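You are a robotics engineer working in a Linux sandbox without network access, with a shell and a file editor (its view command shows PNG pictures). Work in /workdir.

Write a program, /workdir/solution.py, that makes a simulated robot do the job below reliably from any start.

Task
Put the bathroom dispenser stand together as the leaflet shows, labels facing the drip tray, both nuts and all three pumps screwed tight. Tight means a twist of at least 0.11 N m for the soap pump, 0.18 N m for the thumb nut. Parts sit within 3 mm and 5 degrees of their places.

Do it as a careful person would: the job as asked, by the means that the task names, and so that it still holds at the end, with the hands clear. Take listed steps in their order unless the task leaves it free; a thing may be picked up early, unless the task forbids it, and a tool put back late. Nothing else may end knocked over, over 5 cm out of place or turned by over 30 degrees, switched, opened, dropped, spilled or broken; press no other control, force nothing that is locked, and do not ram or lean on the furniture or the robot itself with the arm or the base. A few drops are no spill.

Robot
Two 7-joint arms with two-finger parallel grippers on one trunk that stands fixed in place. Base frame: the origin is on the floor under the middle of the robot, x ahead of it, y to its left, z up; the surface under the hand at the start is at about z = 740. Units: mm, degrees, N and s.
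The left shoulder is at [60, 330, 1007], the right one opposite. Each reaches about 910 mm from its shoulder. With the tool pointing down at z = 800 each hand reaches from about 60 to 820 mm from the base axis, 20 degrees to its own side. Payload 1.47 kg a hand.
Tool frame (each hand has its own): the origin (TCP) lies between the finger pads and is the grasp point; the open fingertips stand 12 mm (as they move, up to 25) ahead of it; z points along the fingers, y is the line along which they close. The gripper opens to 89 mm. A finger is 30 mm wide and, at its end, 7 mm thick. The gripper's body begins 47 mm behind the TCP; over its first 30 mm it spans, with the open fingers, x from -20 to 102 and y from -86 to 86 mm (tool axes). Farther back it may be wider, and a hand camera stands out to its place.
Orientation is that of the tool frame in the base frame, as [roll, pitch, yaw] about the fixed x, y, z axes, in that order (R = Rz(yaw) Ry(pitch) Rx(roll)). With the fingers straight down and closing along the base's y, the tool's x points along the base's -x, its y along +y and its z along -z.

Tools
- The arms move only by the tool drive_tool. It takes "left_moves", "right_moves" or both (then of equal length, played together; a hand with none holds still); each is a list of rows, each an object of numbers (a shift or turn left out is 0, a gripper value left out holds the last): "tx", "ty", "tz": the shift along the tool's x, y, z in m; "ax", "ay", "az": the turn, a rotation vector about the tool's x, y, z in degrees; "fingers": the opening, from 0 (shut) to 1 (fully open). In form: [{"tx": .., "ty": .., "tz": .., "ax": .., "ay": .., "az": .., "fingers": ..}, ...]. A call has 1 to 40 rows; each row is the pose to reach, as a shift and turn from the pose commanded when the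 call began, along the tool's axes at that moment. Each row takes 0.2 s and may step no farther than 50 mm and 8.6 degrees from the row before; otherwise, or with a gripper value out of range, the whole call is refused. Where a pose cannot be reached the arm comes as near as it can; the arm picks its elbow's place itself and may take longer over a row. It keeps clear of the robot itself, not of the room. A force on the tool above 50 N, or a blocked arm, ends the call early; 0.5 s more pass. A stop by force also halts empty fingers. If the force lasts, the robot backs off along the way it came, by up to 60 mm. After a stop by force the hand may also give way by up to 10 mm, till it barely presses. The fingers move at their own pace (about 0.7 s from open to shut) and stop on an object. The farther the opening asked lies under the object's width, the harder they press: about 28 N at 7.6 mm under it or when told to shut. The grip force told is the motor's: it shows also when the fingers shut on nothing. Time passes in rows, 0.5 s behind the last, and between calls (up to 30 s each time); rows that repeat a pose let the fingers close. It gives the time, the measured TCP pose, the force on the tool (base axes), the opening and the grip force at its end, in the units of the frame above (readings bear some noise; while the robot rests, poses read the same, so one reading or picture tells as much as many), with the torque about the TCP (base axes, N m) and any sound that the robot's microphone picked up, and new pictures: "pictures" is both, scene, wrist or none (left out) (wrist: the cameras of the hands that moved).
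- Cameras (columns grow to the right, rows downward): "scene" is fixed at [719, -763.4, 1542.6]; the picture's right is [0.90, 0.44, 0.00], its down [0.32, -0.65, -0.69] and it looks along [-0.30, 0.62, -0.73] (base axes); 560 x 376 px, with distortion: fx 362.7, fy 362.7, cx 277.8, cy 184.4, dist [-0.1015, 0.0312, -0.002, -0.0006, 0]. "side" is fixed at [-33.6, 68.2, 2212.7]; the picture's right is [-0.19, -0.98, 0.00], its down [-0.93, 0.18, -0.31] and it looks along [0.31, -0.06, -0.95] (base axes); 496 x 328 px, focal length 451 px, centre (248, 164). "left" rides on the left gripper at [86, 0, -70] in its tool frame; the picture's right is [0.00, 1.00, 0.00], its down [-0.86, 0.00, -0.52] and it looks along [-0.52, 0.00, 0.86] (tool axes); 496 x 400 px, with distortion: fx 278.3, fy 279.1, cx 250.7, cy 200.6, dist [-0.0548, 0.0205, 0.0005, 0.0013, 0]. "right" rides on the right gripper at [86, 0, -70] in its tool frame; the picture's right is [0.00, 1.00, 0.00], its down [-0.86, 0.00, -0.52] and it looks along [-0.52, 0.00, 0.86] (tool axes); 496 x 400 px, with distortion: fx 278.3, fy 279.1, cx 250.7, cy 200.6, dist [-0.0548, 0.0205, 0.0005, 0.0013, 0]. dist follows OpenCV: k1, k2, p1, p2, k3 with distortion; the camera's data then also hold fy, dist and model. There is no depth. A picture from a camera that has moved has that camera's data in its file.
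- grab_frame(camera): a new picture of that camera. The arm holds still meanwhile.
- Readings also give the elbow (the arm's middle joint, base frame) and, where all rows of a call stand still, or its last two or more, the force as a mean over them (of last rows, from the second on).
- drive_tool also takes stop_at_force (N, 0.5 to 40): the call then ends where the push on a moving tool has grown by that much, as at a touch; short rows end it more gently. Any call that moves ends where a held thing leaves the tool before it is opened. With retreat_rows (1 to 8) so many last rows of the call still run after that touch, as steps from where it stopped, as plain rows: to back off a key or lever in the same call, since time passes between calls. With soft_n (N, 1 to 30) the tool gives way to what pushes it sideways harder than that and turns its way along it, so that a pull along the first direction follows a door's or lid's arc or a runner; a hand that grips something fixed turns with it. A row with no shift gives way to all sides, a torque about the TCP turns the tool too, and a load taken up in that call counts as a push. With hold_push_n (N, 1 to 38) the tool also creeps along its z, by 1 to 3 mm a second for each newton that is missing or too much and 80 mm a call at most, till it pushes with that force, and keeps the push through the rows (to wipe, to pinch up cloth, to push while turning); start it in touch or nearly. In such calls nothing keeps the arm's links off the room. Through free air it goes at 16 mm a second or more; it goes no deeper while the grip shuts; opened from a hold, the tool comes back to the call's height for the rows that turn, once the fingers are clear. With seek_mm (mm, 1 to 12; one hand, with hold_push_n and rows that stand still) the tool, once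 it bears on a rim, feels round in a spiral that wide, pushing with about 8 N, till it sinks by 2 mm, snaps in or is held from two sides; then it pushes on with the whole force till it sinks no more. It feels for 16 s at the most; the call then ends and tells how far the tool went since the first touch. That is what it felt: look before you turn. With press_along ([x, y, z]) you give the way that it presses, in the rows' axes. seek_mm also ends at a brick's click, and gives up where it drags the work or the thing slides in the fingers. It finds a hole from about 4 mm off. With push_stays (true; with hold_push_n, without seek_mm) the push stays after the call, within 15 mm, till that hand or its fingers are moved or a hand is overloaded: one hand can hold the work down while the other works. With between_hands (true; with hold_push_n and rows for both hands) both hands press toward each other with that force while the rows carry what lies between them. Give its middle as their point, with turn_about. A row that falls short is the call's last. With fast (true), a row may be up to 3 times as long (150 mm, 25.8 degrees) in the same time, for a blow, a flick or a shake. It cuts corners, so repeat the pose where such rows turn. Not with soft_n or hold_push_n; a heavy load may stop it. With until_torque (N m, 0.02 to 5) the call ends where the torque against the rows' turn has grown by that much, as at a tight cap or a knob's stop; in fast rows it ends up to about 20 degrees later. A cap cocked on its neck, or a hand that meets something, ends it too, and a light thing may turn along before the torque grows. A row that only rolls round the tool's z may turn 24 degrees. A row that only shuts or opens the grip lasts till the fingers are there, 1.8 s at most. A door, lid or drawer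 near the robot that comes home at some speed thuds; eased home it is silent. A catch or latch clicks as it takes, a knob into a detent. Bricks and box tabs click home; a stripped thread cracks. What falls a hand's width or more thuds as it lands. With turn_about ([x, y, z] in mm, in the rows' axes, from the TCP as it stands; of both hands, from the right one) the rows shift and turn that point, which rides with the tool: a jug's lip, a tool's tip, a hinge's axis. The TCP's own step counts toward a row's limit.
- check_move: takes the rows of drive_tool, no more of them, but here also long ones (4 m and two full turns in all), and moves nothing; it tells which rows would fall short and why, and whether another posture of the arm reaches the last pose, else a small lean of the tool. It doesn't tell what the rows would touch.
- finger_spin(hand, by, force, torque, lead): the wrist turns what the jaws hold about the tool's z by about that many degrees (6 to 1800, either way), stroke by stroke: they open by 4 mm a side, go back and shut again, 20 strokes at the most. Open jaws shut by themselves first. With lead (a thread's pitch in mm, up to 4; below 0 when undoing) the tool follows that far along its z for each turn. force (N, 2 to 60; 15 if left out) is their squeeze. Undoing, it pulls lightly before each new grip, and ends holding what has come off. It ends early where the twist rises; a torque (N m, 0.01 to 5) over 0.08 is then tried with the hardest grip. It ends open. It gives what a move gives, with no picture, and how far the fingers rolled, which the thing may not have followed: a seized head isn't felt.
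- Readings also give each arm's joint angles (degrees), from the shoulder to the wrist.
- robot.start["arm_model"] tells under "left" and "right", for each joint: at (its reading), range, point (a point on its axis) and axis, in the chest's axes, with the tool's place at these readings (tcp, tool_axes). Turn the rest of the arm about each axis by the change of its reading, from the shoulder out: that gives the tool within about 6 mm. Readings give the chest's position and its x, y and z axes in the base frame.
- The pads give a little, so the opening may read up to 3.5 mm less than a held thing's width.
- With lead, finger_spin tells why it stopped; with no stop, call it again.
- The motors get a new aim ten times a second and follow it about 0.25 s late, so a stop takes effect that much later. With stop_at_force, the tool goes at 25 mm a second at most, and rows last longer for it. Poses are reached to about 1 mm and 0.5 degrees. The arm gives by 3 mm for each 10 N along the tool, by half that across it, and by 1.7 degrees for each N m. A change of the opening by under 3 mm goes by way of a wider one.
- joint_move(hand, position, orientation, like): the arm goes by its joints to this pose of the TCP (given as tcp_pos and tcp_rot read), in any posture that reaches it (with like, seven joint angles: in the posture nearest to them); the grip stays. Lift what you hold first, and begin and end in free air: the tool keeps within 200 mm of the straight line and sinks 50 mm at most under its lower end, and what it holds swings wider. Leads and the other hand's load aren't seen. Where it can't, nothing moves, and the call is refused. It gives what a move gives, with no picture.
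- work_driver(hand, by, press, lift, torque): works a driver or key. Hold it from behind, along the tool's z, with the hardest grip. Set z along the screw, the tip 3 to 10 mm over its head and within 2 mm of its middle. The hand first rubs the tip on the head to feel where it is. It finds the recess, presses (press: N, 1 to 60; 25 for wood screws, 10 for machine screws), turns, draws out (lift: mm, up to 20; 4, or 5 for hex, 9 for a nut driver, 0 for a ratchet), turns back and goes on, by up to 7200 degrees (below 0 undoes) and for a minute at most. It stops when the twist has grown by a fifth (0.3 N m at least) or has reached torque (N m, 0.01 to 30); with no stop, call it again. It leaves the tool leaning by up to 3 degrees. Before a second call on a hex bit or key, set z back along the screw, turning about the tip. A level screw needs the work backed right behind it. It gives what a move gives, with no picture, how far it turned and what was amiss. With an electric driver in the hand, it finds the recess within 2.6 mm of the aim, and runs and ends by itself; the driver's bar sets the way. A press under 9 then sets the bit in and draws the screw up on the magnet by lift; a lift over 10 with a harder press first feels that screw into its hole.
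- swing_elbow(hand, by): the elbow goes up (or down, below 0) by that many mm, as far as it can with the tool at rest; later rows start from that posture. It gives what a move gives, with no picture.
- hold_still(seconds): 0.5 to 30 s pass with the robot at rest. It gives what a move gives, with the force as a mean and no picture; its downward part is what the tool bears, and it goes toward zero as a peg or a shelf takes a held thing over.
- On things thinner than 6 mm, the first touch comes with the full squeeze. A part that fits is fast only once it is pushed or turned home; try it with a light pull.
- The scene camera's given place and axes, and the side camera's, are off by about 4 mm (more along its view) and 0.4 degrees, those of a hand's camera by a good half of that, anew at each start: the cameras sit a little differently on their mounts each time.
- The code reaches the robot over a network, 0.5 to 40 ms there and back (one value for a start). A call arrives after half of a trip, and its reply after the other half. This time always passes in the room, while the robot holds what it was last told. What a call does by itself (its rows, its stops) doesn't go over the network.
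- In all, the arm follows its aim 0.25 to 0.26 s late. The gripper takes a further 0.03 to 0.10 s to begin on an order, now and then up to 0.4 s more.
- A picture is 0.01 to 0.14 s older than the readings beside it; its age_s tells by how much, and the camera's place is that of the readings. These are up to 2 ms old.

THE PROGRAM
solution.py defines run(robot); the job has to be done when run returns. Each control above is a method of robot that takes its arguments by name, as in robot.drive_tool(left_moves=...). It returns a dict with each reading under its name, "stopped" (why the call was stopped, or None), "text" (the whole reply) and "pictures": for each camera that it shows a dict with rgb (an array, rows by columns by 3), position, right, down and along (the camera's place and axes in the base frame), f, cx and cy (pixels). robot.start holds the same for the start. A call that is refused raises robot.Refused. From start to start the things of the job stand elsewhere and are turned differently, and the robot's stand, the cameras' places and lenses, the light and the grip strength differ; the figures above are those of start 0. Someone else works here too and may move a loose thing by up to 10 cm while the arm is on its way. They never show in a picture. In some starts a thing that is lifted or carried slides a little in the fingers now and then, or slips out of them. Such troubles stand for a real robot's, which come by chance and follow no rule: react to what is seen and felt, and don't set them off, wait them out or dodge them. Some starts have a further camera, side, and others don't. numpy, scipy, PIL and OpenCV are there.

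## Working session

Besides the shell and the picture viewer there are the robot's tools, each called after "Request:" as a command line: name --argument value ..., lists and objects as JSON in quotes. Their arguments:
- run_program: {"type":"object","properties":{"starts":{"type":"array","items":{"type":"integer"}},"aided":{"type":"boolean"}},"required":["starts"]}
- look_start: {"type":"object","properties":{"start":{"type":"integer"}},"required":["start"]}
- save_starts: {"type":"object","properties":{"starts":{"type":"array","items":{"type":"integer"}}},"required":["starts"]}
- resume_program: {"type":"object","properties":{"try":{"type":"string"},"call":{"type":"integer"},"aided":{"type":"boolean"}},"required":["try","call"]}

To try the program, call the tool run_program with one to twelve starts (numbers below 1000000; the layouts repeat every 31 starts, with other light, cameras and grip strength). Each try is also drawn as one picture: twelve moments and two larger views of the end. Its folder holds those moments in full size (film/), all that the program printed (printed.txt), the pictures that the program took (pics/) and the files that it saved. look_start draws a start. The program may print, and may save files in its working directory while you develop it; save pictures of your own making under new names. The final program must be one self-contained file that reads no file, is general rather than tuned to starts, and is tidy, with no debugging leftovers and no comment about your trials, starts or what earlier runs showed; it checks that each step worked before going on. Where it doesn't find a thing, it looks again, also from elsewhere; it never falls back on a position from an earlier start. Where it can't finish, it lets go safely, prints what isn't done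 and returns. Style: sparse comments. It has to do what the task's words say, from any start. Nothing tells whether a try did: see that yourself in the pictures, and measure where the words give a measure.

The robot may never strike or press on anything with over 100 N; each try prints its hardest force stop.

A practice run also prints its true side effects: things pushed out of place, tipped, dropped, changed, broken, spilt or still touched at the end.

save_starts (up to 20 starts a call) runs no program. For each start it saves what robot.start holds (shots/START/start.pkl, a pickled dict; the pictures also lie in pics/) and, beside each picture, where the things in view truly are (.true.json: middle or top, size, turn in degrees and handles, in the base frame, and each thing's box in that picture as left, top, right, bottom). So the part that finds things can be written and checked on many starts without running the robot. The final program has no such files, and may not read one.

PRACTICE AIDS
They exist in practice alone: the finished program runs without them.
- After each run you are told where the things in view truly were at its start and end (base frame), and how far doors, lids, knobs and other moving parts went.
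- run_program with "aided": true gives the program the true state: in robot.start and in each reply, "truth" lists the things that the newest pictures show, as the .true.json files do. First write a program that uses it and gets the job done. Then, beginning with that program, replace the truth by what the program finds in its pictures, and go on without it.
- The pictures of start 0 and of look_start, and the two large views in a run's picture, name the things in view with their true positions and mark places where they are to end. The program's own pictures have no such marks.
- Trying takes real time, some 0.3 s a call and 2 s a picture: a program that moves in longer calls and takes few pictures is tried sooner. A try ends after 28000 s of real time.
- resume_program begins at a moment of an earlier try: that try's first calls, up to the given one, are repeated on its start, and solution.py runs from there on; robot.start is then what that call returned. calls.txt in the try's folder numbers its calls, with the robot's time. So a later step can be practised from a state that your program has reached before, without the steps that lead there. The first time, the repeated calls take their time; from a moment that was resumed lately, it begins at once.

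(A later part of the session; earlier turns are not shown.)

```bash
cd /workdir; cat src/p2_parts.py src/p6_cell.py
```

```text
# ---------------------------------------------------------------- the things
# Each stands on its own z = 0. On the stand, x runs from the first bottle to the last
# and -y points to the tray. A bottle's label and a pump's spout also look along -y.
# A hold is: a point between the pads, the way they close, the width, how far past it the tips may go, and a cost.

PLATE, ROW, TRAY_ROW, POST_TOP, STUD_TOP, BOTTLE_TOP, BAR_TOP = 12.0, 22.0, -31.0, 108.0, 126.0, 117.0, 6.0
SOCKETS, POSTS = (-70.0, 0.0, 70.0), (-126.0, 126.0)


class Stand(Thing):
    name, colour, period, mistaken_for, loose = "stand", "steel", 360, [turn(z=180)], False
    solids = ([Box(142, 55, (0, PLATE), fillet=4.5), Socket(95, (TRAY_ROW - 21, TRAY_ROW + 21), (PLATE, 15), edges=False)]
              + [Socket((x - 26.5, x + 26.5), (ROW - 26.5, ROW + 26.5), (PLATE, 33), edges=False) for x in SOCKETS]
              + [Cylinder(6.9, (PLATE, POST_TOP), x, ROW) for x in POSTS]
              + [Cylinder(3.1, (POST_TOP, STUD_TOP), x, ROW) for x in POSTS])
    marks = ([Patch((0, TRAY_ROW, 14), (93.2, 0, 0), (0, 19.4, 0))]
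             + [Patch((x, ROW, 33.2), (24.7, 0, 0), (0, 24.7, 0)) for x in SOCKETS])
    probes = [("steel", lattice((-95, -45, -25, 25, 45, 95), (5, 22, 39), (30,))),
              ("steel", lattice(SOCKETS, (ROW - 25, ROW + 25), (30,))),
              ("steel", np.r_[lattice((-120, -60, 0, 60, 120), (-53,), (10,)), lattice((-141, 141), (-30, 30), (10,))]),
              ("plain", np.r_[lattice((-120, 120), (-25,), (10,)), lattice((-155, 155), (-30,), (0,)),
                              lattice((-100, -30, 30, 100), (-70, 72), (0,))])]


class Bottle(Thing):
    period, mistaken_for, rests = 90, [turn(z=30), turn(z=-30)], [np.eye(4), shift(0, 50, 21.6) @ turn(x=90)]
    solids = [Box(21.6, 21.6, (0, 94.7), fillet=3), Cylinder(10.7, (94.7, BOTTLE_TOP))]
    marks = [Ring(7.6, BOTTLE_TOP, tone=-1)]
    pitches, highest, yaw_step = range(0, 121, 12), 42, 15
    rolled = [turn_about((0, 0, 51), y=flip) @ turn(z=roll) for flip in (0, 180) for roll in (0, 30, -30)][1:]
    holds = [((0, 0, z), way, 43.5, (14, 6), cost) for z, cost in ((76, 0), (55, 1)) for way in np.eye(3)[:2]]

    def __init__(self, name="bottle", colour="cream", pose=None):
        super().__init__(pose)
        self.name, self.colour, self.label_found = name, colour, False
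        self.probes = [(colour, 16 * circle(8) + 90 * UP), (colour, np.vstack([14 * circle(4) + z * UP for z in (12, 50)]))]
        if colour == "cream":
            self.probes += [("white", 15 * circle(8) + 92 * UP), ("not cream", 42 * circle(8) + 92 * UP)]

    @property
    def set_downs(self):
        return self.rests[:1] if self.pose[2, 2] > 0.9 else self.rests


class Bar(Thing):
    name, colour, rests = "lock bar", "brass", [shift(z=14), np.eye(4)]
    solids = [Box(140, 19, (0, BAR_TOP), fillet=0.1)]
    marks = [Ring(12.2, BAR_TOP, x) for x in SOCKETS] + [Ring(4.3, BAR_TOP, x) for x in POSTS]
    probes = [("brass", lattice((-135, -105, -35, 35, 105, 135), (-14, 14), (5,))),
              ("plain", lattice((-152, 152), (-12, 12), (0,)))]
    pitches, highest = range(0, 33, 4), 132
    rolled = [shift(-12), shift(12)] + [turn_about((0, 0, 3), x=roll) for roll in (-45, -20, 20, 45, 90)]
    holds = [((x, 0, 3), (0, 1, 0), 38, (4, 2), abs(x) / 30) for x in (0, -35, 35)]

    @property
    def mistaken_for(self):
        """On its rest it looks much as it does on the table."""
        rises = [TABLE + rest[2, 3] - self.pose[2, 3] for rest in self.rests]
        return [shift(x, 0, rise) for rise in rises for x in (0, -12, 12) if x or abs(rise) > 1]


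class Tray(Thing):
    name, colour = "drip tray", "dark"
    solids = [Box(89.6, 16.2, (0, 15.5), tone=-1, fillet=1.2, hollow=2)]
    marks = [Patch((0, 0, 16), (87.6, 0, 0), (0, 14.6, 0), -1)] + [
        Line((x + 1.1 * s, -10, 13), (x + 1.1 * s, 10, 13), (s, 0, 0), 1) for x in range(-75, 76, 10) for s in (-1, 1)]
    probes = [("dark", lattice(np.linspace(-84, 84, 8), (-12, 12), (10,)))]
    mistaken_for, pitches, highest = [shift(x) for x in (-20, -10, 10, 20)], range(0, 43, 6), 84
    rolled = mistaken_for[1:3] + [turn_about((0, 0, 8), x=roll) for roll in (-90, -50, -25, 25, 50, 90, 180)]
    holds = [((x, 0, 13), (0, 1, 0), 34, (5, 3), abs(x) / 40) for x in (0, -25, 25, -50, 50)]


class Nut(Thing):
    name, colour, period, sure, yaw_step = "thumb nut", "dark", 1, 0.45, 30
    solids, marks = [Cylinder(13, (4.7, 17.4)), Cylinder(7.8, (0, 4.7), tone=-1)], [Ring(3.6, 0, tone=-1)]
    probes = [("dark", 9 * circle(8) + 15 * UP), ("light", 22 * circle(8) + 10 * UP)]
    holds = [((0, 0, 10.5), way, 26.3, (6, 3, -1), 0) for way in circle(24)[:12]]
    pitches, highest, spine = (0, 45, 90), 132, np.outer((0, 17), UP)
    rolled = [turn_about((0, 0, 10), x=tilt * x, y=tilt * y)
              for tilt, count in ((45, 6), (90, 8), (135, 6), (180, 1)) for x, y, _ in circle(count)]

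    @property
    def set_downs(self):
        """Upside down, it is righted by way of its side."""
        return [shift(z=13) @ turn(x=90)] if self.pose[2, 2] < -0.6 else self.rests


class Pump(Thing):
    name, colour, period, sure = "soap pump", "dark", 360, 0.4
    rests = ([shift(z=z) @ turn(x=tilt) @ shift(z=-70) for z, tilt in ((15.5, 102), (16, 90), (18, 76), (28, 102))]
             + [turn(x=15), shift(z=100) @ turn(x=180)])
    solids = [Cylinder(15.7, (62.2, 78), tone=-1), Cylinder(11.4, (87, 100.2), tone=-1),
              Cylinder(4, (78, 87), edges=False), Cylinder(2.2, (0.6, 62.2), tone=1),
              Box(3.1, (-34, -9), (93.2, 99.4), tone=-1, fillet=2.9)]
    probes = [("dark", np.r_[11 * circle(4) + 70 * UP, 6 * circle(4) + 93 * UP]),
              ("tube", lattice((0,), (0,), (6, 14, 22, 30, 38, 46)))]
    set_downs = [rests[0] @ turn(z=78), rests[0] @ turn(z=-78)]
    pitches, highest, spine, yaw_step = range(0, 181, 12), 132, np.outer((62, 100), UP), 7.5
    holds = [((0, 0, z), way, *more) for way in circle(24)[:12] for z, *more in (
        (70, 31.6, (8, 4, 1), 0), (75, 31.6, (8, 4), 0.5), (93.5, 22.8, (5, 1), 3), (45, 4.4, (6,), 5), (15, 4.4, (6,), 6))]


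class HeldPump(Pump):
    """Close to the camera its rims gleam, and its tube may be lighter or darker than what is behind."""
    solids = [*Pump.solids[:3], Cylinder(2.2, (0.6, 62.2)), Pump.solids[4]]
    marks = [Ring(11.1, 99.9), Ring(15.4, 77.7)]


class Holder(Thing):
    name, colour, loose = "pump holder", "wood", False
    solids = [Box(115, 35, (0, 12)), Box(115, 22, (62, 78)), Box((-115, -103), 22, (12, 62)), Box((103, 115), 22, (12, 62))]
    marks = [Ring(3, 78, x, tone=-1) for x in (-75, 0, 75)]
    probes = [("wood", lattice(np.linspace(-110, 110, 5), (-17, 17), (75,))),
              ("wood", lattice((-105, 0, 105), (-28, 28), (10,)))]
    holds = [((x, 0, 70), turn(x=tilt)[:3, 1], 46, (7,), abs(x) / 30 + abs(tilt) / 4)
             for x in (0, -35, 35) for tilt in (0, -6, 6, -12, 12)]


class Rest(Thing):
    name, colour, loose = "bar rest", "wood", False
    solids = [Box(84, 8, (0, 6), edges=False)] + [Box((x - 6, x + 6), 30, (0, 14), edges=False) for x in (-90, 90)]


class Leaflet(Thing):
    name, colour, loose, period = "leaflet", "white", False, 360
    rests = [shift(z=5) @ turn(x=60)]
    solids = [Box(210, (-4, 297), (-150, 0), edges=False)]
    marks = [Patch((0, 148.5, 0), (210, 0, 0), (0, 148.5, 0), 1)]
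    probes = [("white", lattice(np.linspace(-195, 195, 8), (12, 35), (0,))),
              ("white", lattice((-200, 200), (80, 140, 200, 280), (0,))),
              ("steel", lattice((-150, -50, 50, 150), (50, 65, 165, 180), (0,))),
              ("plain", lattice(np.linspace(-195, 195, 8), (-14,), (12,)))]


def finger_reach(opening):
    """How far the fingertips stand ahead of the TCP."""
    return np.sqrt(55 ** 2 - (opening / 2 - 9) ** 2) - 30


def finger_hulls(opening):
    tip, y = finger_reach(opening), opening / 2
    hulls = [lattice((-16, 15), (y - 0.5, y + 6.5), (tip - 45, tip - 0.5)),
             lattice((-9, 9), (y, y + 13), (tip - 45, tip - 12)),
             np.vstack([lattice((-17, 17), (y, y + 19), (tip - 38, tip - 52)),
                        lattice((-17, 17), (8, 54 + 0.38 * opening), (-45,))])]
    return [hull * [1, side, 1] for hull in hulls for side in (-1, 1)]


class ShutFingers(Thing):
    solids = [Box(1, 1, 1, edges=False)]
    marks = [line for s in (-1, 1) for line in (
        Line((15, 2 * s, 22.8), (15, 5.4 * s, 22.8), UP, -1), Line((15, 6.1 * s, 22), (15, 6.1 * s, 12), (0, s, 0), -1),
        Line((8.6, 8 * s, 11.8), (8.6, 12 * s, 11.8), UP, -1),
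        Line((8.6, 12.8 * s, 11), (8.6, 12.8 * s, -3), (0, s, 0), -1))]


# ---------------------------------------------------------------- moving about and finding things

SURVEY = ((440, 130), (700, 130), (700, 430), (440, 440))
WHOLE_TABLE = ((230, 1000), (-720, 720))


class Cell:
    """The arms, and what is known of the things. A thing without a pose has not been found."""

    def __init__(self, robot):
        state = dict(robot.start)
        self.arms = [Arm(robot, state, side) for side in ("right", "left")]
        self.busy, self.surveyed = None, False
        self.stand, self.tray, self.bar, self.holder = Stand(), Tray(), Bar(), Holder()
        self.bottles = [Bottle("shampoo", "green"), Bottle("conditioner", "cream"), Bottle("body wash", "brown")]
        self.nuts, self.pumps = [Nut() for _ in POSTS], [Pump() for _ in SOCKETS]
        self.parts = [self.bar, self.tray, *self.bottles, *self.pumps, *self.nuts]
        self.leaflet, self.rest = Leaflet(), Rest()
        self.things = [self.leaflet, self.holder, self.rest, self.stand, *self.parts]
        self.area = np.array([(440.0, 800.0), (-450.0, 450.0)])

    @property
    def held(self):
        return self.busy and self.busy.held

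    @property
    def floor(self):
        """The height that the hands keep above, for the sake of tall things that have not been found."""
        return TABLE + BOTTLE_TOP * any(thing.pose is None for thing in (self.stand, *self.bottles))

    def known(self, *but):
        return [thing for thing in self.things if thing.pose is not None and thing not in but]

    def parking(self, arm):
        return arm.chain.solve(upright(300, 560 * arm.outward, 180 + 40 * arm.outward, 1150) @ DOWN)[0]

    def park(self):
        if self.busy:
            arm = self.busy
            self.go(arm, self.parking(arm), 0)
            self.busy = None
            if np.abs(arm.joints - self.parking(arm)).max() > 40:
                arm.jump(self.parking(arm))

    def go(self, arm, joints, opening=None):
        """Brings one arm to a posture, with the other out of its way."""
        if self.busy is not arm:
            self.park()
            self.busy = arm
        things = self.known(arm.held)
        if opening is not None and hand_gap(arm.pose, opening, things) > 5:
            arm.asked = opening
        for attempt in range(4):
            arm.raise_elbow()
            way = route(arm, joints, things, self.floor)
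            stopped = way and arm.travel(*way)
            if way and stopped != FELL_SHORT:
                break
            if attempt or not way:
                back_off(arm, things)
        if way is None:
            raise Trouble(f"the {arm.side} arm has no free way")
        if stopped:
            raise Trouble(f"the {arm.side} arm was stopped on its way")
        if opening not in (None, arm.asked):
            arm.grip(opening)

    def look(self):
        return self.busy.look(self.area[0, 0])

    def look_at(self, point, distance, ways, arms=None, but=None):
        """A view of the point from the handiest of these directions."""
        if not len(ways):
            return None
        options, things = [], self.known()
        poses = np.vstack([camera_poses(point, distance * part, ways) for part in (1, 1.25)])
        eyes = placed(poses, CAMERA[None, :3, 3])[:, 0]
        marks = point + 15 * np.r_[circle(6), [UP]]
        hidden = [np.any([marks[:, 2] < 0] + [t.hides(eye, marks) for t in things if t is not but], 0) for eye in eyes]
        cramped = hand_gap(poses, 0, things, table=self.floor) < 22
        sideways = np.abs(poses[:, 2, 1]) > 0.05
        costs = 6 * np.mean(hidden, 1) + norm(eyes - point) / distance * 3 + 2.5 * sideways + 99 * cramped
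        for arm in arms or self.arms:
            joints = arm.chain.solve(poses)
            total = costs + strain(joints) + 2 * way_length(joints, arm.joints) + 2 * (arm is not self.busy)
            options += [(cost, arm, posture) for cost, posture in zip(total, joints) if cost < 99]
        for _, arm, joints in sorted(options, key=lambda option: option[0])[:12]:
            if route(arm, joints, things, self.floor) is not None:
                self.go(arm, joints, 0)
                return self.look()
        return None

    def look_round(self, point, distance, count, ways, views=(), **choices):
        """Views of the point from several of these directions, as far as they can be had."""
        views = list(views)
        while len(views) < count:
            for view in views:
                ways = ways[unit(ways[:, :2]) @ unit((view.eye - point)[:2]) < 0.4]
            view = self.look_at(point, distance, ways, **choices)
            if view is None:
                break
            views.append(view)
        return views

    def survey(self):
        views, camera = [], frame(aimed(-UP, (0, -1, 0)))
        for arm in self.arms:
            for x, y in SURVEY:
                joints = arm.chain.solve(shift(x, y * arm.outward, TABLE + 425) @ camera @ inverse(CAMERA))[0]
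                self.go(arm, joints, 0)
                views.append(self.look())
        return views

    def spot(self, thing, views, region, finder=search, part=1.0):
        """Searches the views for a thing; gives how sure the find is, from 1 on for good, or 0 if below this part."""
        sureness = finder(thing, views, self.known(thing, *thing.riders), region) / thing.sure if views else 0
        thing.pose, thing.views = (thing.pose, list(views)) if sureness > part else (None, [])
        thing.label_found = False
        return sureness * (sureness > part)

    def around(self, point, reach, beyond):
        """The region about a point, as far as it is on the table."""
        limits = self.area + [-beyond, beyond]
        return np.clip(point[:2, None] + [-reach, reach], limits[:, :1], limits[:, 1:])

    def inspect(self, thing, point, reach, doubtful):
        """Searches round a point from several sides, and again round a find that is doubtful or far from it.

        A doubtful find that both rounds agree on is added to the list.
        """
        spines = []
        for distance in (270, 220):
            point, thing.pose = np.r_[self.around(point, 0, 60)[:, 0], min(point[2], TABLE + 60)], None
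            views = self.look_round(point, distance, 4, directions(75, 55))
            sureness = self.spot(thing, views, self.around(point, reach, 110), search_fallen if thing.loose else search, 0.6)
            if not sureness or sureness > 1 and (spines or norm((thing.middle - point)[:2]) < 90):
                return bool(sureness)
            point, reach = thing.middle, 60
            spines.append(apply(thing.pose, thing.spine))
        if norm(spines[0] - spines[1]).max() < 5:
            doubtful.append((thing.pose, thing.views))
        thing.pose = None
        return False

    def hunt(self, thing, anywhere=True):
        """Looks for a thing: where it was last, over the whole table, then round whatever could hide it."""
        thing.lose()
        last, thing.lost_at, doubtful = thing.lost_at, None, []
        if last is not None and self.inspect(thing, last, 200, doubtful):
            return
        if anywhere and self.spot(thing, self.survey(), WHOLE_TABLE, part=0.7):
            if self.inspect(thing, thing.middle, 60, doubtful):
                return
        ways = np.vstack([directions(60, 45), [way for way in directions(78) if way[0] > 0.01]])
        for cover in [self.holder, self.stand, *self.pumps, self.tray, self.bar]:
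            if cover.pose is not None and cover is not thing and not cover.fitted:
                spot = np.r_[cover.middle[:2], TABLE + 30]
                views = self.look_round(spot, 260, 4, ways, but=cover)
                region = self.around(spot, 60 + norm(cover.bounds.half), 50)
                for some in (views, *itertools.combinations(views, 2)):
                    if self.spot(thing, some, region) and not (thing.loose and unsteadiness(thing, self.known(thing)) > 0.8):
                        return
                if thing.loose and self.spot(thing, views, region, search_fallen):
                    return
        if not doubtful:
            raise Trouble(f"the {thing.name} is nowhere to be seen")
        thing.pose, thing.views = doubtful[0]

    def confirm(self, thing, view):
        """Refines a thing's pose with a new view; False if that doesn't show it there."""
        before, things = thing.pose, self.known()
        earlier = [v for v in thing.views if v.sees(thing.corners, ()).any()][-4:] if not thing.flat else []
        settle(thing, earlier + [view], things)
        if support(thing, [view], things) < 0.7 * thing.sure or is_double(thing, things):
            thing.pose = before
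            return False
        thing.views = thing.views[-8:] + [view]
        if norm(rotation_between(before, thing.pose)) > 25:
            thing.label_found = False
        return True

    def check(self, thing, view):
        """Makes sure of a thing and its loose neighbours, if need be from elsewhere; False if one had to be looked for."""
        near = [other for other in self.known(thing) if (other.loose and not other.fitted or other is self.holder)
                and other.distance(thing.corners).min() < 70 and view.sees(other.corners, self.known(other)).mean() > 0.7]
        doubted = [other for other in (thing, *near) if not self.confirm(other, view)]
        lost = [other for other in doubted if not self.confirm(
            other, self.look_round(other.middle, 230, 2, directions(70, 55, 40), [view], but=other)[-1])]
        for other in lost:
            self.hunt(other)
        return not lost

    def check_stand(self, view):
        """A single view can't place the stand well, but it can tell that the stand has been moved."""
        pose, things = self.stand.pose, self.known()
        fit(self.stand, [view], things, freedom((1.5, 1.5, 0), (0, 0, 0.5)), (2, 1))
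        shares = edge_shares(self.stand, [view], things)
        self.stand.pose = pose
        if (shares.sum() + 25) / (len(shares) + 50) < 0.26:
            raise Trouble("the stand is not where it was")

    def measure_stand(self):
        """Places the stand anew, and gives the views of it."""
        stand = self.stand
        for _ in range(3):
            if stand.pose is None:
                self.hunt(stand)
            before, views = stand.pose, self.look_round(stand.middle - 35 * UP, 250, 4, directions(70, 50), but=stand)
            if views and fit(stand, views, self.known(), FLAT, (8, 4, 2, 1.2, 0.8) * 5) > 0.36:
                return views
            if not self.spot(stand, views, self.around(before[:3, 3], 150, 50)):
                stand.lose(before[:3, 3])
        raise Trouble("the stand doesn't show well")

    def read_label(self, bottle):
        ways = directions(55, 40)
        for _ in range(5):
            faces = find_label(bottle, self.known())
            if bottle.label_found:
                return
            view = self.look_at(bottle.middle, 230, ways[np.max(ways @ faces.T, 1) > 0.45], but=bottle)
            if view is None:
                return
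            ways = ways[ways @ unit(view.eye - bottle.middle) < 0.97]
            if bottle.fitted:
                bottle.views.append(view)
            else:
                self.check(bottle, view)

    def get_bearings(self):
        """Finds the things, and the errors in the mounts of the hand cameras."""
        self.park()
        for arm in self.arms:
            arm.jump(self.parking(arm))
        views = self.survey()
        self.spot(self.leaflet, views, ((600, 1000), WHOLE_TABLE[1]))
        for thing in (self.holder, self.bar, self.tray, self.stand, *self.bottles):
            self.spot(thing, views, WHOLE_TABLE)
        if self.bar.pose is not None and self.bar.pose[2, 3] > TABLE + 5:
            self.rest.pose = self.bar.pose @ shift(z=TABLE - self.bar.pose[2, 3])
        if self.stand.pose is None:
            self.hunt(self.stand)
        calibrate(self.known(self.leaflet, self.rest), views, self.known(), views[::len(SURVEY)])
        for thing in self.pumps + self.nuts:
            self.spot(thing, views, WHOLE_TABLE)
        self.area = np.transpose([f(np.vstack([t.corners for t in self.known(self.leaflet)])[:, :2], 0)
                                  for f in (np.min, np.max)])
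        close = [view for arm in self.arms[::-1] for view in self.look_round(
            self.stand.middle - 35 * UP, 240, 3, directions(70, 50), arms=[arm], but=self.stand)]
        flat = [t for t in self.known(self.leaflet, self.rest) if not isinstance(t, Pump)]
        calibrate(flat, views + close, self.known(), close, (4, 2, 1.2, 0.8, 0.8))
        for thing in self.known():
            thing.views += close
        self.surveyed = True
        for thing in self.parts:
            if thing.pose is None:
                with contextlib.suppress(Trouble):
                    self.hunt(thing, anywhere=False)
```

```bash
cd /workdir; cat runs/044_start2009/printed.txt; sed -n 30,110p runs/044_start2009/calls.txt | cut -c1-260; ls runs/044_start2009
```

```text
the drip tray does not sit in its place
the fingers did not get to the drip tray
the body wash slipped out
the fingers did not get to the drip tray
the fingers did not get to the drip tray
the fingers did not get to the drip tray
the fingers did not get to the drip tray
Not in place: lock bar, drip tray, body wash, soap pump, soap pump, soap pump, thumb nut, thumb nut
30 80.5 s drive_tool
31 80.5 s grab_frame
32 84.0 s drive_tool
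33 84.0 s grab_frame
34 87.4 s drive_tool
35 87.4 s grab_frame
36 94.2 s drive_tool
37 94.2 s grab_frame
38 96.9 s drive_tool
39 96.9 s grab_frame
40 99.2 s drive_tool
41 102.6 s drive_tool
42 103.3 s drive_tool
43 104.3 s drive_tool
44 106.6 s drive_tool
45 110.4 s drive_tool
46 110.4 s grab_frame
47 111.3 s drive_tool
48 112.9 s drive_tool
49 113.8 s drive_tool
50 114.5 s drive_tool
51 115.3 s drive_tool
52 116.0 s drive_tool
53 116.7 s drive_tool
54 117.5 s drive_tool
55 118.2 s drive_tool
56 119.5 s drive_tool
57 120.4 s drive_tool
58 121.6 s drive_tool
59 121.6 s grab_frame
60 124.5 s drive_tool
61 124.5 s grab_frame
62 126.6 s drive_tool
63 126.7 s grab_frame
64 129.9 s drive_tool
65 129.9 s grab_frame
66 133.2 s drive_tool
67 133.2 s grab_frame
68 135.3 s drive_tool
69 135.3 s grab_frame
70 137.4 s drive_tool
71 137.4 s grab_frame
72 140.6 s drive_tool
73 140.7 s grab_frame
74 154.2 s drive_tool
75 154.2 s grab_frame
76 160.0 s drive_tool
77 160.7 s drive_tool
78 162.0 s drive_tool
79 162.7 s drive_tool
80 164.2 s drive_tool
81 164.2 s grab_frame
82 167.6 s drive_tool
83 167.7 s grab_frame
84 171.0 s drive_tool
85 171.1 s grab_frame
86 173.6 s drive_tool
87 173.6 s grab_frame
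88 175.8 s drive_tool
89 175.9 s grab_frame
90 179.1 s drive_tool
91 179.1 s grab_frame
92 191.2 s drive_tool
93 191.2 s grab_frame
94 194.7 s drive_tool
95 195.4 s drive_tool
96 196.8 s drive_tool
97 199.2 s drive_tool
98 202.8 s drive_tool
99 202.8 s grab_frame
100 204.8 s drive_tool
101 205.5 s drive_tool
102 206.2 s drive_tool
103 207.0 s drive_tool
104 207.7 s drive_tool
105 210.0 s drive_tool
106 211.1 s drive_tool
107 212.2 s drive_tool
108 212.3 s grab_frame
109 216.0 s drive_tool
110 217.2 s drive_tool
calls.txt
film
film.png
pics
printed.txt
solution.py
```

```bash
cd /workdir; cat src/p5_room.py
```

```text
# ---------------------------------------------------------------- room to move
# Hands and arms are clouds of balls: rows of x, y, z and radius.

DOWN = frame(np.diag([-1.0, 1.0, -1.0]))
TRUNK_FRONT, AMPLE, SAG = 150.0, 30.0, 25.0


def box_balls(box, margin):
    radius = min(box.half.min(), 14)
    centres = box.mid + lattice(*[np.linspace(-s, s, int(np.ceil(1.6 * s / radius)) + 1) for s in box.half - radius])
    return np.c_[centres, np.full(len(centres), radius + margin)]


@functools.cache
def hand_balls(opening):
    tip, y = finger_reach(opening), opening / 2
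    finger = np.vstack([box_balls(Box(15, (y, y + 6.5), (tip - 45, tip)), 0),
                        box_balls(Box(9, (y, y + 13), (tip - 45, tip - 12)), 0),
                        box_balls(Box(17, (y, y + 19), (tip - 52, tip - 38)), 2),
                        box_balls(Box(17, (20, 54 + 0.38 * opening), (-75, -40)), 3)])
    body = [Box((-25, 33), 52, (-150, -45)), Box((-56, -33), 18, (-115, -80)),
            Box((77, 112), 13, (-96, -64)), Box((37, 95), 13, (-128, -88))]
    wrist = [(0, 0, -back, 46) for back in (135, 165, 195, 225, 255)]
    return np.vstack([finger, finger * [1, -1, 1, 1], *(box_balls(box, 5) for box in body), wrist])


def placed(poses, points):
    return points[:, :3] @ np.swapaxes(poses[..., :3, :3], -1, -2) + poses[..., None, :3, 3]


def shifted(pose, shifts):
    poses = np.tile(pose, (len(shifts), 1, 1))
    poses[:, :3, 3] += shifts
    return poses


def gaps(centres, radii, things, table=TABLE, trunk=TRUNK_FRONT, most=AMPLE):
    """How far each ball is from the things, the table and the trunk."""
    radii = np.broadcast_to(radii, centres.shape[:-1]).ravel()
    flat = centres.reshape(-1, 3)
    result = np.minimum(np.minimum(flat[:, 2] - table, flat[:, 0] - trunk) - radii, most)
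    for thing in things:
        corners = apply(thing.pose, thing.bounds.corners)
        near = np.flatnonzero(flat[:, 2] - radii < corners[:, 2].max() + most)
        for k in (0, 1):
            near = near[np.abs(flat[near, k] - corners[:, k].mean()) - radii[near] < np.ptp(corners[:, k]) / 2 + most]
        if len(near):
            found = thing.distance(flat[near], radii[near] + most) - radii[near]
            result[near] = np.minimum(result[near], found)
    return result.reshape(centres.shape[:-1])


def hand_gap(poses, opening, things, **limits):
    balls = hand_balls(round(opening))
    return gaps(placed(poses, balls), balls[:, 3], things, **limits).min(-1)


def arm_gap(arm, joints, things):
    links, chain = arm.chain.links(joints), arm.chain
    elbow, wrist = (placed(links[:, k], chain.points[k:k + 1]) for k in (3, 5))
    parts = np.linspace(0, 1, 8)[:, None]
    centres = elbow + parts * (wrist - elbow)
    return gaps(centres, 58, things, trunk=-np.inf).min(-1)


def strain(joints):
    """How awkward postures are; infinite where they are of no use."""
    bend, twist, pitch, roll = joints[..., 3], np.abs(joints[..., 4]), joints[..., 5], np.abs(joints[..., 6])
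    cost = (ramp(bend, 65, 40) + 2 * ramp(twist, 50, 125) + ramp(pitch, 100, 128) + 1.5 * ramp(pitch, 25, 5)
            + ramp(roll, 130, 168) + ramp(joints[..., 0], 50, 75))
    return np.where((twist < 125) & (pitch > -50) & (pitch < 128) & (roll < 168), cost, np.inf)


def way_length(a, b):
    return np.abs(a - b).max(-1) / 100


def slide(arm, joints, pose, way, opening, things, least):
    """The posture at the end of a straight shift of the hand; None where reach or room is lacking."""
    poses = shifted(pose, np.linspace(0, 1, int(norm(way) / 6) + 2)[1:, None] ** 1.5 * way)
    path = arm.chain.solve(poses, joints)
    if not np.isfinite(strain(path)).all() or np.abs(np.diff(np.vstack([joints, path]), axis=0)).max() > 9:
        return None
    if hand_gap(poses, opening, things).min() < least or arm_gap(arm, path, things).min() < 0:
        return None
    return path[-1]


def climb(arm, joints):
    """Postures that lift the hand in steps of 10 mm: straight up as far as the arm can, then from the shoulder."""
    pose, path = arm.chain.forward(joints[None])[0], [joints]
    step = np.degrees(10 / max(norm((pose[:3, 3] - arm.chain.shoulder)[:2]), 300))
    for posture in arm.chain.solve(shifted(pose, np.arange(10, 500, 10)[:, None] * UP), joints):
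        if not np.isfinite(strain(posture)) or np.abs(posture - path[-1]).max() > 9:
            pitch = np.cos(np.radians(path[-1][4])) * (path[-1][5] < 125)
            posture = path[-1] + step * np.array([0, -1, 0, 0, 0, pitch, 0])
        path.append(posture)


def can_climb(arm, joints, opening, things):
    room = hand_gap(arm.chain.forward(climb(arm, joints)[:12]), opening, things)
    return room.min() > min(room[0], 8) - 1


def route(arm, end, things, floor):
    """Postures that lead to this one, as low as there is room, and the room at each."""
    def room(path, sag=0):
        poses = arm.chain.forward(path)
        carried = AMPLE if load is None else gaps(placed(poses, load) - sag * UP, 0, things).min(-1)
        hand = hand_gap(poses, arm.opening if arm.held else arm.asked, things, table=floor)
        return np.minimum(np.minimum(hand, arm_gap(arm, path, things) + 10), carried)

    load = arm.held and apply(arm.held.local, arm.held.skin(10))
    climbs = [climb(arm, joints) for joints in (arm.posture, end)]
    heights = [arm.chain.forward(path[:1])[0, 2, 3] for path in climbs]
    for height in (0, 840, 880, 920, 960, 1000, 1050, 1120, 1200):
        up, down = (path[:max(0, int(height - z) // 10) + 1] for path, z in zip(climbs, heights))
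        across = np.linspace(up[-1], down[-1], int(np.abs(up[-1] - down[-1]).max() / 2) + 2)
        rooms = [room(up), room(across, SAG), room(down)]
        done = np.linspace(0, 8 * np.abs(up[-1] - down[-1]).max(), len(across))
        needed = np.minimum(np.minimum(rooms[0][0] + 0.2 * done, rooms[2][0] + 0.2 * done[::-1]), 22)
        if np.all(rooms[1] > needed - 2) and all(gap.min() > min(gap[0], 8) - 2 for gap in rooms[::2]):
            return np.vstack([up, across, down[::-1]]), np.r_[rooms[0], rooms[1], rooms[2][::-1]]
    return None


def back_off(arm, things):
    """Draws the hand a little toward the open air on its own side if there is room, else back and up."""
    way = 70 * unit((450, 250 * arm.outward, 1100) - arm.pose[:3, 3])
    room = hand_gap(shifted(arm.pose, np.outer(np.linspace(0, 1, 8), way)), arm.opening, things).min()
    arm.slide(way if room > 10 else 25 * (UP - arm.pose[:3, 2]), stop_at_force=4)


def camera_poses(point, distance, ways):
    """Tool poses that look at the point from these directions, with the point above the fingers in the picture."""
    return np.array([frame(aimed(-way, np.cross(UP, way)), point + distance * way) @ turn(z=roll) @ turn(x=-12)
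                     for way in ways for roll in range(0, 360, 90)]) @ inverse(CAMERA)


def directions(*rises):
    return np.vstack([circle(12) * np.cos(rise) + UP * np.sin(rise) for rise in np.radians(rises)])


# ---------------------------------------------------------------- plans for moving a thing

Margins = collections.namedtuple("Margins", "gap room")
ROOMY, NARROW, RELEASE, LIFT = Margins(14, 0.8), Margins(7, -1.5), Margins(8, -1.5), 45 * UP


class Target:
    """Poses at which a thing may be set down, on a base or else on the table.

    Gates are the heights at which the hand lines up on the way down; slack is how high the thing may be let go,
    sink how far it goes down when it is screwed on.
    """

    def __init__(self, poses, base=None, gates=(), slack=4, sink=0, costs=0, from_above=False):
        self.local, self.base, self.gates, self.slack, self.sink = np.array(poses), base, gates, slack, sink
        self.costs, self.from_above, self.hover = costs + np.zeros(len(poses)), from_above, max((15, *gates)) + 28

    @property
    def poses(self):
        return self.base.pose @ self.local if self.base else self.local

    def holds(self, thing):
        """Whether the thing is there already."""
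        if thing.pose is None or self.base.pose is None:
            return False
        pose = min(self.poses, key=lambda pose: norm(rotation_between(pose, thing.pose)))
        off = apply(thing.pose, thing.spine) - apply(pose, thing.spine)
        return norm(off[:, :2]).max() < 5.5 and -2 - self.sink < off[:, 2].min() and off[:, 2].max() < 2


Grasp = collections.namedtuple("Grasp", "pose width cost")
Pick = collections.namedtuple("Pick", "arm grasp approach joints lift margins")
Place = collections.namedtuple("Place", "target index joints retreat")


@functools.cache
def grasps_of(kind):
    """The tool poses, in a thing's frame, that its holds allow. A pump that is seen end-on is hard to judge."""
    thing, result = kind(pose=np.eye(4)), []
    for point, way, width, depths, cost in kind.holds:
        for rank, depth in enumerate(depths):
            poses = np.array([frame(aimed(np.multiply(way, way[2]) - UP, side * np.cross(UP, way)), point) @ turn(y=lean)
                              @ shift(z=depth - finger_reach(width)) for side in (1, -1) for lean in range(0, 360, 15)])
            centres = [(placed(poses, balls), balls[:, 3])
                       for balls in (hand_balls(round(width + gap)) for gap in (3, ROOMY.gap))]
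            free = np.min([(thing.distance(c, 60) - radii).min(1) for c, radii in centres], 0) > 0.5
            sight = unit(placed(poses, CAMERA[None, :3, 3])[:, 0] - point)
            end_on = ramp(np.abs(sight[:, 2]), 0.82, 0.97) * (kind is Pump)
            result += [Grasp(pose, width, cost + 0.6 * rank + more) for pose, more in zip(poses[free], end_on[free])]
    return result


def free_shifts(thing, ways, things, overlap):
    skin, parts = apply(thing.pose, thing.skin(6)), np.linspace(0, 1, 13)[1:, None, None]
    least = np.minimum(gaps(skin, 0, things, table=0), 0) - overlap
    return [way for way in ways if np.all(gaps(skin + parts * way, 0, things, table=0) > least)]


def exits(thing, things):
    """The shifts that draw a thing clear of its neighbours, to where it can be lifted away."""
    def clear(ways):
        return [way for way in free_shifts(thing, ways, things, 2.5)
                if free_shifts(thing.placed_at(shift(*way) @ thing.pose), [70 * UP], things, 2.5)]

    if isinstance(thing, Pump) and thing.pose[2, 2] > 0.8 and any(
            isinstance(other, Bottle) and other.distance(apply(thing.pose, 15 * UP[None]))[0] < 0 for other in things):
        return [70 * thing.pose[:3, 2]]
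    return clear([LIFT]) or clear([110 * way + rise * UP for rise in (30, 8) for way in circle(16)])


def plan_pick(arm, thing, grasp, things, lifts, margins):
    def leads_out(way):
        end = slide(arm, joints[0], pose, way, grasp.width, things, room - 0.3)
        return end is not None and can_climb(arm, end, grasp.width, things)

    pose, opening, room = thing.pose @ grasp.pose, grasp.width + margins.gap, margins.room
    joints = arm.chain.solve(pose)
    if not np.isfinite(strain(joints[0])) or arm_gap(arm, joints, things)[0] < 0:
        return None
    if min(hand_gap(pose, width, things) for width in (opening, grasp.width)) < room:
        return None
    lift = next(filter(leads_out, lifts), None)
    for approach in (-75 * pose[:3, 2], 75 * UP, 75 * unit(UP - pose[:3, 2])) if lift is not None else ():
        standoff = slide(arm, joints[0], pose, approach, opening, things + [thing], room)
        if standoff is not None and can_climb(arm, standoff, opening, things + [thing]):
            return Pick(arm, grasp, approach, standoff, lift, margins)
    return None


def plan_place(arm, thing, grasp, target, index, things):
    set_down = thing.placed_at(target.poses[index])
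    pose, opening = shift(z=target.slack / 2) @ set_down.pose @ grasp.pose, grasp.width + RELEASE.gap
    joints = arm.chain.solve(pose)
    if not np.isfinite(strain(joints[0])) or arm_gap(arm, joints, things)[0] < 0:
        return None
    hover = slide(arm, joints[0], pose, target.hover * UP, grasp.width, things, RELEASE.room)
    for retreat in (-60 * pose[:3, 2], 60 * UP, 60 * unit(UP - pose[:3, 2])) if hover is not None else ():
        clear = slide(arm, joints[0], pose, retreat, opening, things + [set_down], RELEASE.room)
        if clear is not None and can_climb(arm, clear, opening, things + [set_down]):
            gap = hand_gap(shifted(pose, np.linspace(0, 1, 21)[:, None] * retreat), opening, [set_down], table=0)
            if gap.min() > min(gap[0], 1) - 0.3:
                return Place(target, index, hover, retreat)
    return None


def pose_cost(poses, joints):
    """Favours an easy posture, a hand that points down and a camera that is not under it."""
    lean, camera = np.degrees(np.arccos(np.clip(-poses[..., 2, 2], -1, 1))), poses[..., 2, 0]
    return np.where(lean < 100, strain(joints) + lean / 40 + 2 * ramp(camera, -0.4, -0.9), np.inf)


def pick_options(arms, thing, things, margins):
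    """Rows of arm, grasp, posture and cost for the likeliest ways to take a thing."""
    options, grasps = [], grasps_of(type(thing))
    for width in {grasp.width for grasp in grasps}:
        chosen = [grasp for grasp in grasps if grasp.width == width]
        poses = thing.pose @ np.array([grasp.pose for grasp in chosen])
        kept = np.flatnonzero(poses[:, 2, 2] < 0.15)
        kept = kept[hand_gap(poses[kept], width, []) > margins.room]
        room = np.minimum(*(hand_gap(poses[kept], width + gap, things, most=8) for gap in (0, margins.gap)))
        kept, room = kept[room > margins.room], room[room > margins.room]
        for arm in arms if len(kept) else ():
            joints = arm.chain.solve(poses[kept])
            costs = pose_cost(poses[kept], joints) + way_length(joints, arm.joints) + 3 * ramp(room, 4, margins.room)
            options += [(arm, chosen[i], posture, cost + chosen[i].cost)
                        for i, posture, cost in zip(kept, joints, costs) if np.isfinite(cost)]
    return sorted(options, key=lambda option: option[3])[:4000 // max(1, len(arms))]


def pairings(options, target, things):
    """Pairs of an option's and a target pose's number, the likeliest first."""
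    options, rows = options[:max(40, 9000 // len(target.local))], []
    for number, (arm, grasp, joints, cost) in enumerate(options):
        if not target.from_above or grasp.pose[2, 2] < -0.99:
            poses = shift(z=target.slack / 2) @ target.poses @ grasp.pose
            if poses[0, 2, 2] < 0.18 or target.base is None:
                ends = arm.chain.solve(poses)
                costs = cost + target.costs + pose_cost(poses, ends) + way_length(ends, joints)
                rows += [(costs[i], number, i, poses[i], grasp.width) for i in np.flatnonzero(np.isfinite(costs))]
    rows.sort(key=lambda row: row[0])
    for first in range(0, min(len(rows), 1500), 100):
        batch = [(cost, number, i, hand_gap(pose, width + RELEASE.gap, things, most=8))
                 for cost, number, i, pose, width in rows[first:first + 100]]
        batch.sort(key=lambda row: row[0] + 3 * ramp(row[3], 5, RELEASE.room))
        yield from (row[1:3] for row in batch if row[3] > RELEASE.room)


def plan_move(arms, thing, target, things, margins=ROOMY, accept=lambda pose: True, lifts=None):
    """A pick and a place that bring the thing to the target, or None."""
    lifts = lifts or exits(thing, things)
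    if margins is NARROW and not lifts:
        lifts = [way for way in exits(thing, [other for other in things if not other.loose]) if way is LIFT]
    options = pick_options(arms, thing, things, margins) if lifts else []
    pick_for = functools.cache(lambda n: plan_pick(options[n][0], thing, options[n][1], things, lifts, margins))
    rejected = []
    for number, index in pairings(options, target, things):
        spine = apply(target.poses[index], thing.spine)
        pick = all(norm(spine - other).max() > 1 for other in rejected) and pick_for(number)
        place = pick and plan_place(pick.arm, thing, pick.grasp, target, index, things)
        if place and accept(target.poses[index]):
            return pick, place
        rejected += [spine] * bool(place)
        if len(rejected) > 9:
            break
    return None


def free_spots(thing, things, area, liked, count=60):
    """A target of resting poses on the open table; liked gives a cost for each place."""
    spots = lattice(*(np.arange(low, high, 30) for low, high in area), (TABLE,))
    skin, poses, costs = thing.skin(30), [], []
    for rest, yaw in itertools.product(thing.set_downs, range(0, 360, 30)):
        turned = shifted(turn(z=yaw) @ rest, spots)
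        points = placed(turned, skin)
        room = gaps(points, 0, things, table=0, most=60).min(1)
        inside = np.all((points[..., :2] > area[:, 0]) & (points[..., :2] < area[:, 1]), (1, 2))
        cost = np.where(inside & (room > 15), 3 * ramp(room, 60, 15) + liked(spots) - 4 * rest[2, 2], np.inf)
        best = np.argsort(cost)[yaw // 30 % 3:3 * count // (12 * len(thing.set_downs)):3]
        poses += [turned[i] for i in best if np.isfinite(cost[i])]
        costs += [cost[i] for i in best if np.isfinite(cost[i])]
    if not poses:
        raise Trouble(f"there is no room on the table for the {thing.name}")
    return Target(poses, costs=np.array(costs))


# ---------------------------------------------------------------- plans for dragging

UPRIGHT_REACH, FRICTION_RADIUS = 684.0, 120.0


def fingertip_options(arms, spot, leans, things, least):
    """Rows of cost, arm, tool pose and posture that put the shut fingertips just over this spot, the best first."""
    tools = np.array([spot @ shift(z=10 + lean / 4) @ turn(*lean * way) @ turn(z=yaw) @ DOWN @ shift(z=8 - finger_reach(0))
                      for yaw in range(0, 360, 30) for lean in leans for way in circle(8 if lean else 1)])
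    room = np.min([hand_gap(shift(z=height) @ tools, 0, things, most=8) for height in (60, 30, 15, 0)], 0)
    options = [(cost, arm, tool, posture) for arm in arms for joints in [arm.chain.solve(tools)]
               for cost, tool, posture, gap in zip(pose_cost(tools, joints), tools, joints, room)
               if np.isfinite(cost) and gap > least]
    return [option for option in sorted(options, key=lambda option: option[0])[:40]
            if slide(option[1], option[3], option[2], 70 * UP, 0, things, least) is not None]


def can_take(arms, thing, things):
    lifts = exits(thing, things)
    options = pick_options(arms, thing, things, NARROW)[:10] if lifts else ()
    return any(plan_pick(arm, thing, grasp, things, lifts, NARROW) for arm, grasp, *_ in options)


def shoves(arms, cover, thing, things, area):
    """The shifts that take the cover well off the thing, first those after which the thing can be taken."""
    def shoved(way):
        return cover.placed_at(shift(*way) @ cover.pose)

    def gain(way):
        return np.mean(shoved(way).distance(thing.corners) - cover.distance(thing.corners))

    def has_room(way):
        on_table = np.all(np.abs(shoved(way).middle[:2] - area.mean(1)) < np.ptp(area, axis=1) / 2)
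        return on_table and gaps(apply(shoved(way).pose, cover.skin(6)), 0, things, table=0).min() > 12

    ways = [far * way for far in (40, 70, 100) for way in circle(16) if gain(far * way) > 15 and has_room(far * way)]
    ways = sorted(free_shifts(cover, free_shifts(cover, ways, things, 0), [thing], 4), key=gain, reverse=True)[:12]
    return sorted(ways, key=lambda way: not can_take(arms, thing, things + [shoved(way)]))


def plan_nudge(arms, thing, things):
    """Arm, the pose of shut fingers on a thing's top, and a pull that brings it where it can be taken."""
    def room(pull):
        return gaps(skin[skin[:, 2] > thing.middle[2]] + pull, 0, things, table=0).mean() - norm(pull) / 30

    skin, middle = apply(thing.pose, thing.skin(6)), apply(thing.pose, thing.holds[0][0])
    above = np.r_[middle[:2], TABLE + 300]
    top = above - UP * min(thing.entry(above, -UP[None])[0], above[2] - middle[2])
    options = fingertip_options(arms, shift(*top - 5 * UP), range(0, 50, 10), things, 2)
    pulls = free_shifts(thing, [far * way for far in (12, 30, 60, 130) for way in circle(16)], things, 3.5)
    for pull in sorted(pulls, key=room, reverse=True) if options else ():
        if can_take(arms, thing.placed_at(shift(*pull) @ thing.pose), things):
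            for _, arm, tool, joints in options:
                if slide(arm, joints, tool, pull, 0, things, 2) is not None:
                    return arm, tool, pull
    return None


def spare_reach(arms, poses):
    """The reach left to an upright hand at the farthest place where something is screwed on."""
    places = placed(poses, lattice(SOCKETS + POSTS, (ROW,), (0,)))[..., :2]
    return UPRIGHT_REACH - np.min([norm(places - arm.chain.shoulder[:2]) for arm in arms], 0).max(-1)


def dragged(pose, hook, pulls, steps=8):
    """The stand's poses along the way, for each straight pull at this point of it."""
    poses = [np.tile(pose, (len(pulls), 1, 1))]
    for _ in range(steps):
        lever = poses[-1][:, :3, :3] @ hook
        angles = np.cross(lever, pulls / steps)[:, 2] / (FRICTION_RADIUS ** 2 + hook @ hook)
        moved = about(UP, np.zeros(3), np.degrees(angles)) @ poses[-1]
        moved[:, :3, 3] = poses[-1][:, :3, 3] + lever + pulls / steps - moved[:, :3, :3] @ hook
        poses.append(moved)
    return np.stack(poses, 1)


def plan_drag(arms, stand, things, area):
    """Arm, hooked tool pose, pull, the stand's poses on the way and the loose things that are in it."""
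    def clear_of_posts(tool, pull, poses):
        tools = shifted(tool, np.outer(np.linspace(0, 1, len(poses)), pull) + 17 * unit(pull) - 2 * UP)
        balls = placed(np.linalg.inv(poses) @ tools, hand_balls(0))
        return all((post.distance(balls) - hand_balls(0)[:, 3]).min() > 4 for post in stand.solids[5:])

    pulls = lattice(np.arange(-260, 41, 20), np.arange(-280, 281, 20), (0,))
    rim, fixed, options = Box(142, 55, (6, 6.1)).skin(20)[::2], [t for t in things if not t.loose], []
    for socket in SOCKETS:
        hooks = fingertip_options(arms, stand.pose @ shift(socket, ROW, PLATE), (0, 10, 20), fixed + [stand], 1.5)
        poses = dragged(stand.pose, np.array([socket, ROW, 0]), pulls)
        spare, over_edge = spare_reach(arms, poses[:, -1]), area[0, 0] - placed(poses[:, -1], rim)[..., 0].min(1)
        gain = spare > min(0, spare_reach(arms, stand.pose) + 40)
        for i in np.flatnonzero(gain & (over_edge < 45)) if hooks else ():
            swept = placed(poses[i], rim)
            close = [t for t in things if gaps(swept[1:], 0, [t], table=0).min()
                     < min(25 if isinstance(t, Bottle) else 12, gaps(swept[0], 0, [t], table=0).min() - 1)]
            if all(t.loose for t in close):
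                cost = (hooks[0][0] + norm(pulls[i]) / 100 + sum(1 + norm(t.bounds.half) / 40 for t in close)
                        + 2 * ramp(spare[i], 30, 0) + 12 * ramp(spare[i], 0, -120) + 4 * ramp(over_edge[i], 10, 45))
                options.append((cost, hooks, pulls[i], poses[i], close))
    for _, hooks, pull, poses, close in sorted(options, key=lambda option: option[0])[:150]:
        rest = [t for t in things if t not in close]
        for _, arm, tool, joints in hooks:
            ways = (pull + 22 * unit(pull), 70 * UP)
            if clear_of_posts(tool, pull, poses) and all(
                    slide(arm, joints, tool, way, 0, rest, 4) is not None for way in ways):
                return arm, tool, pull, poses, close
    return None
```

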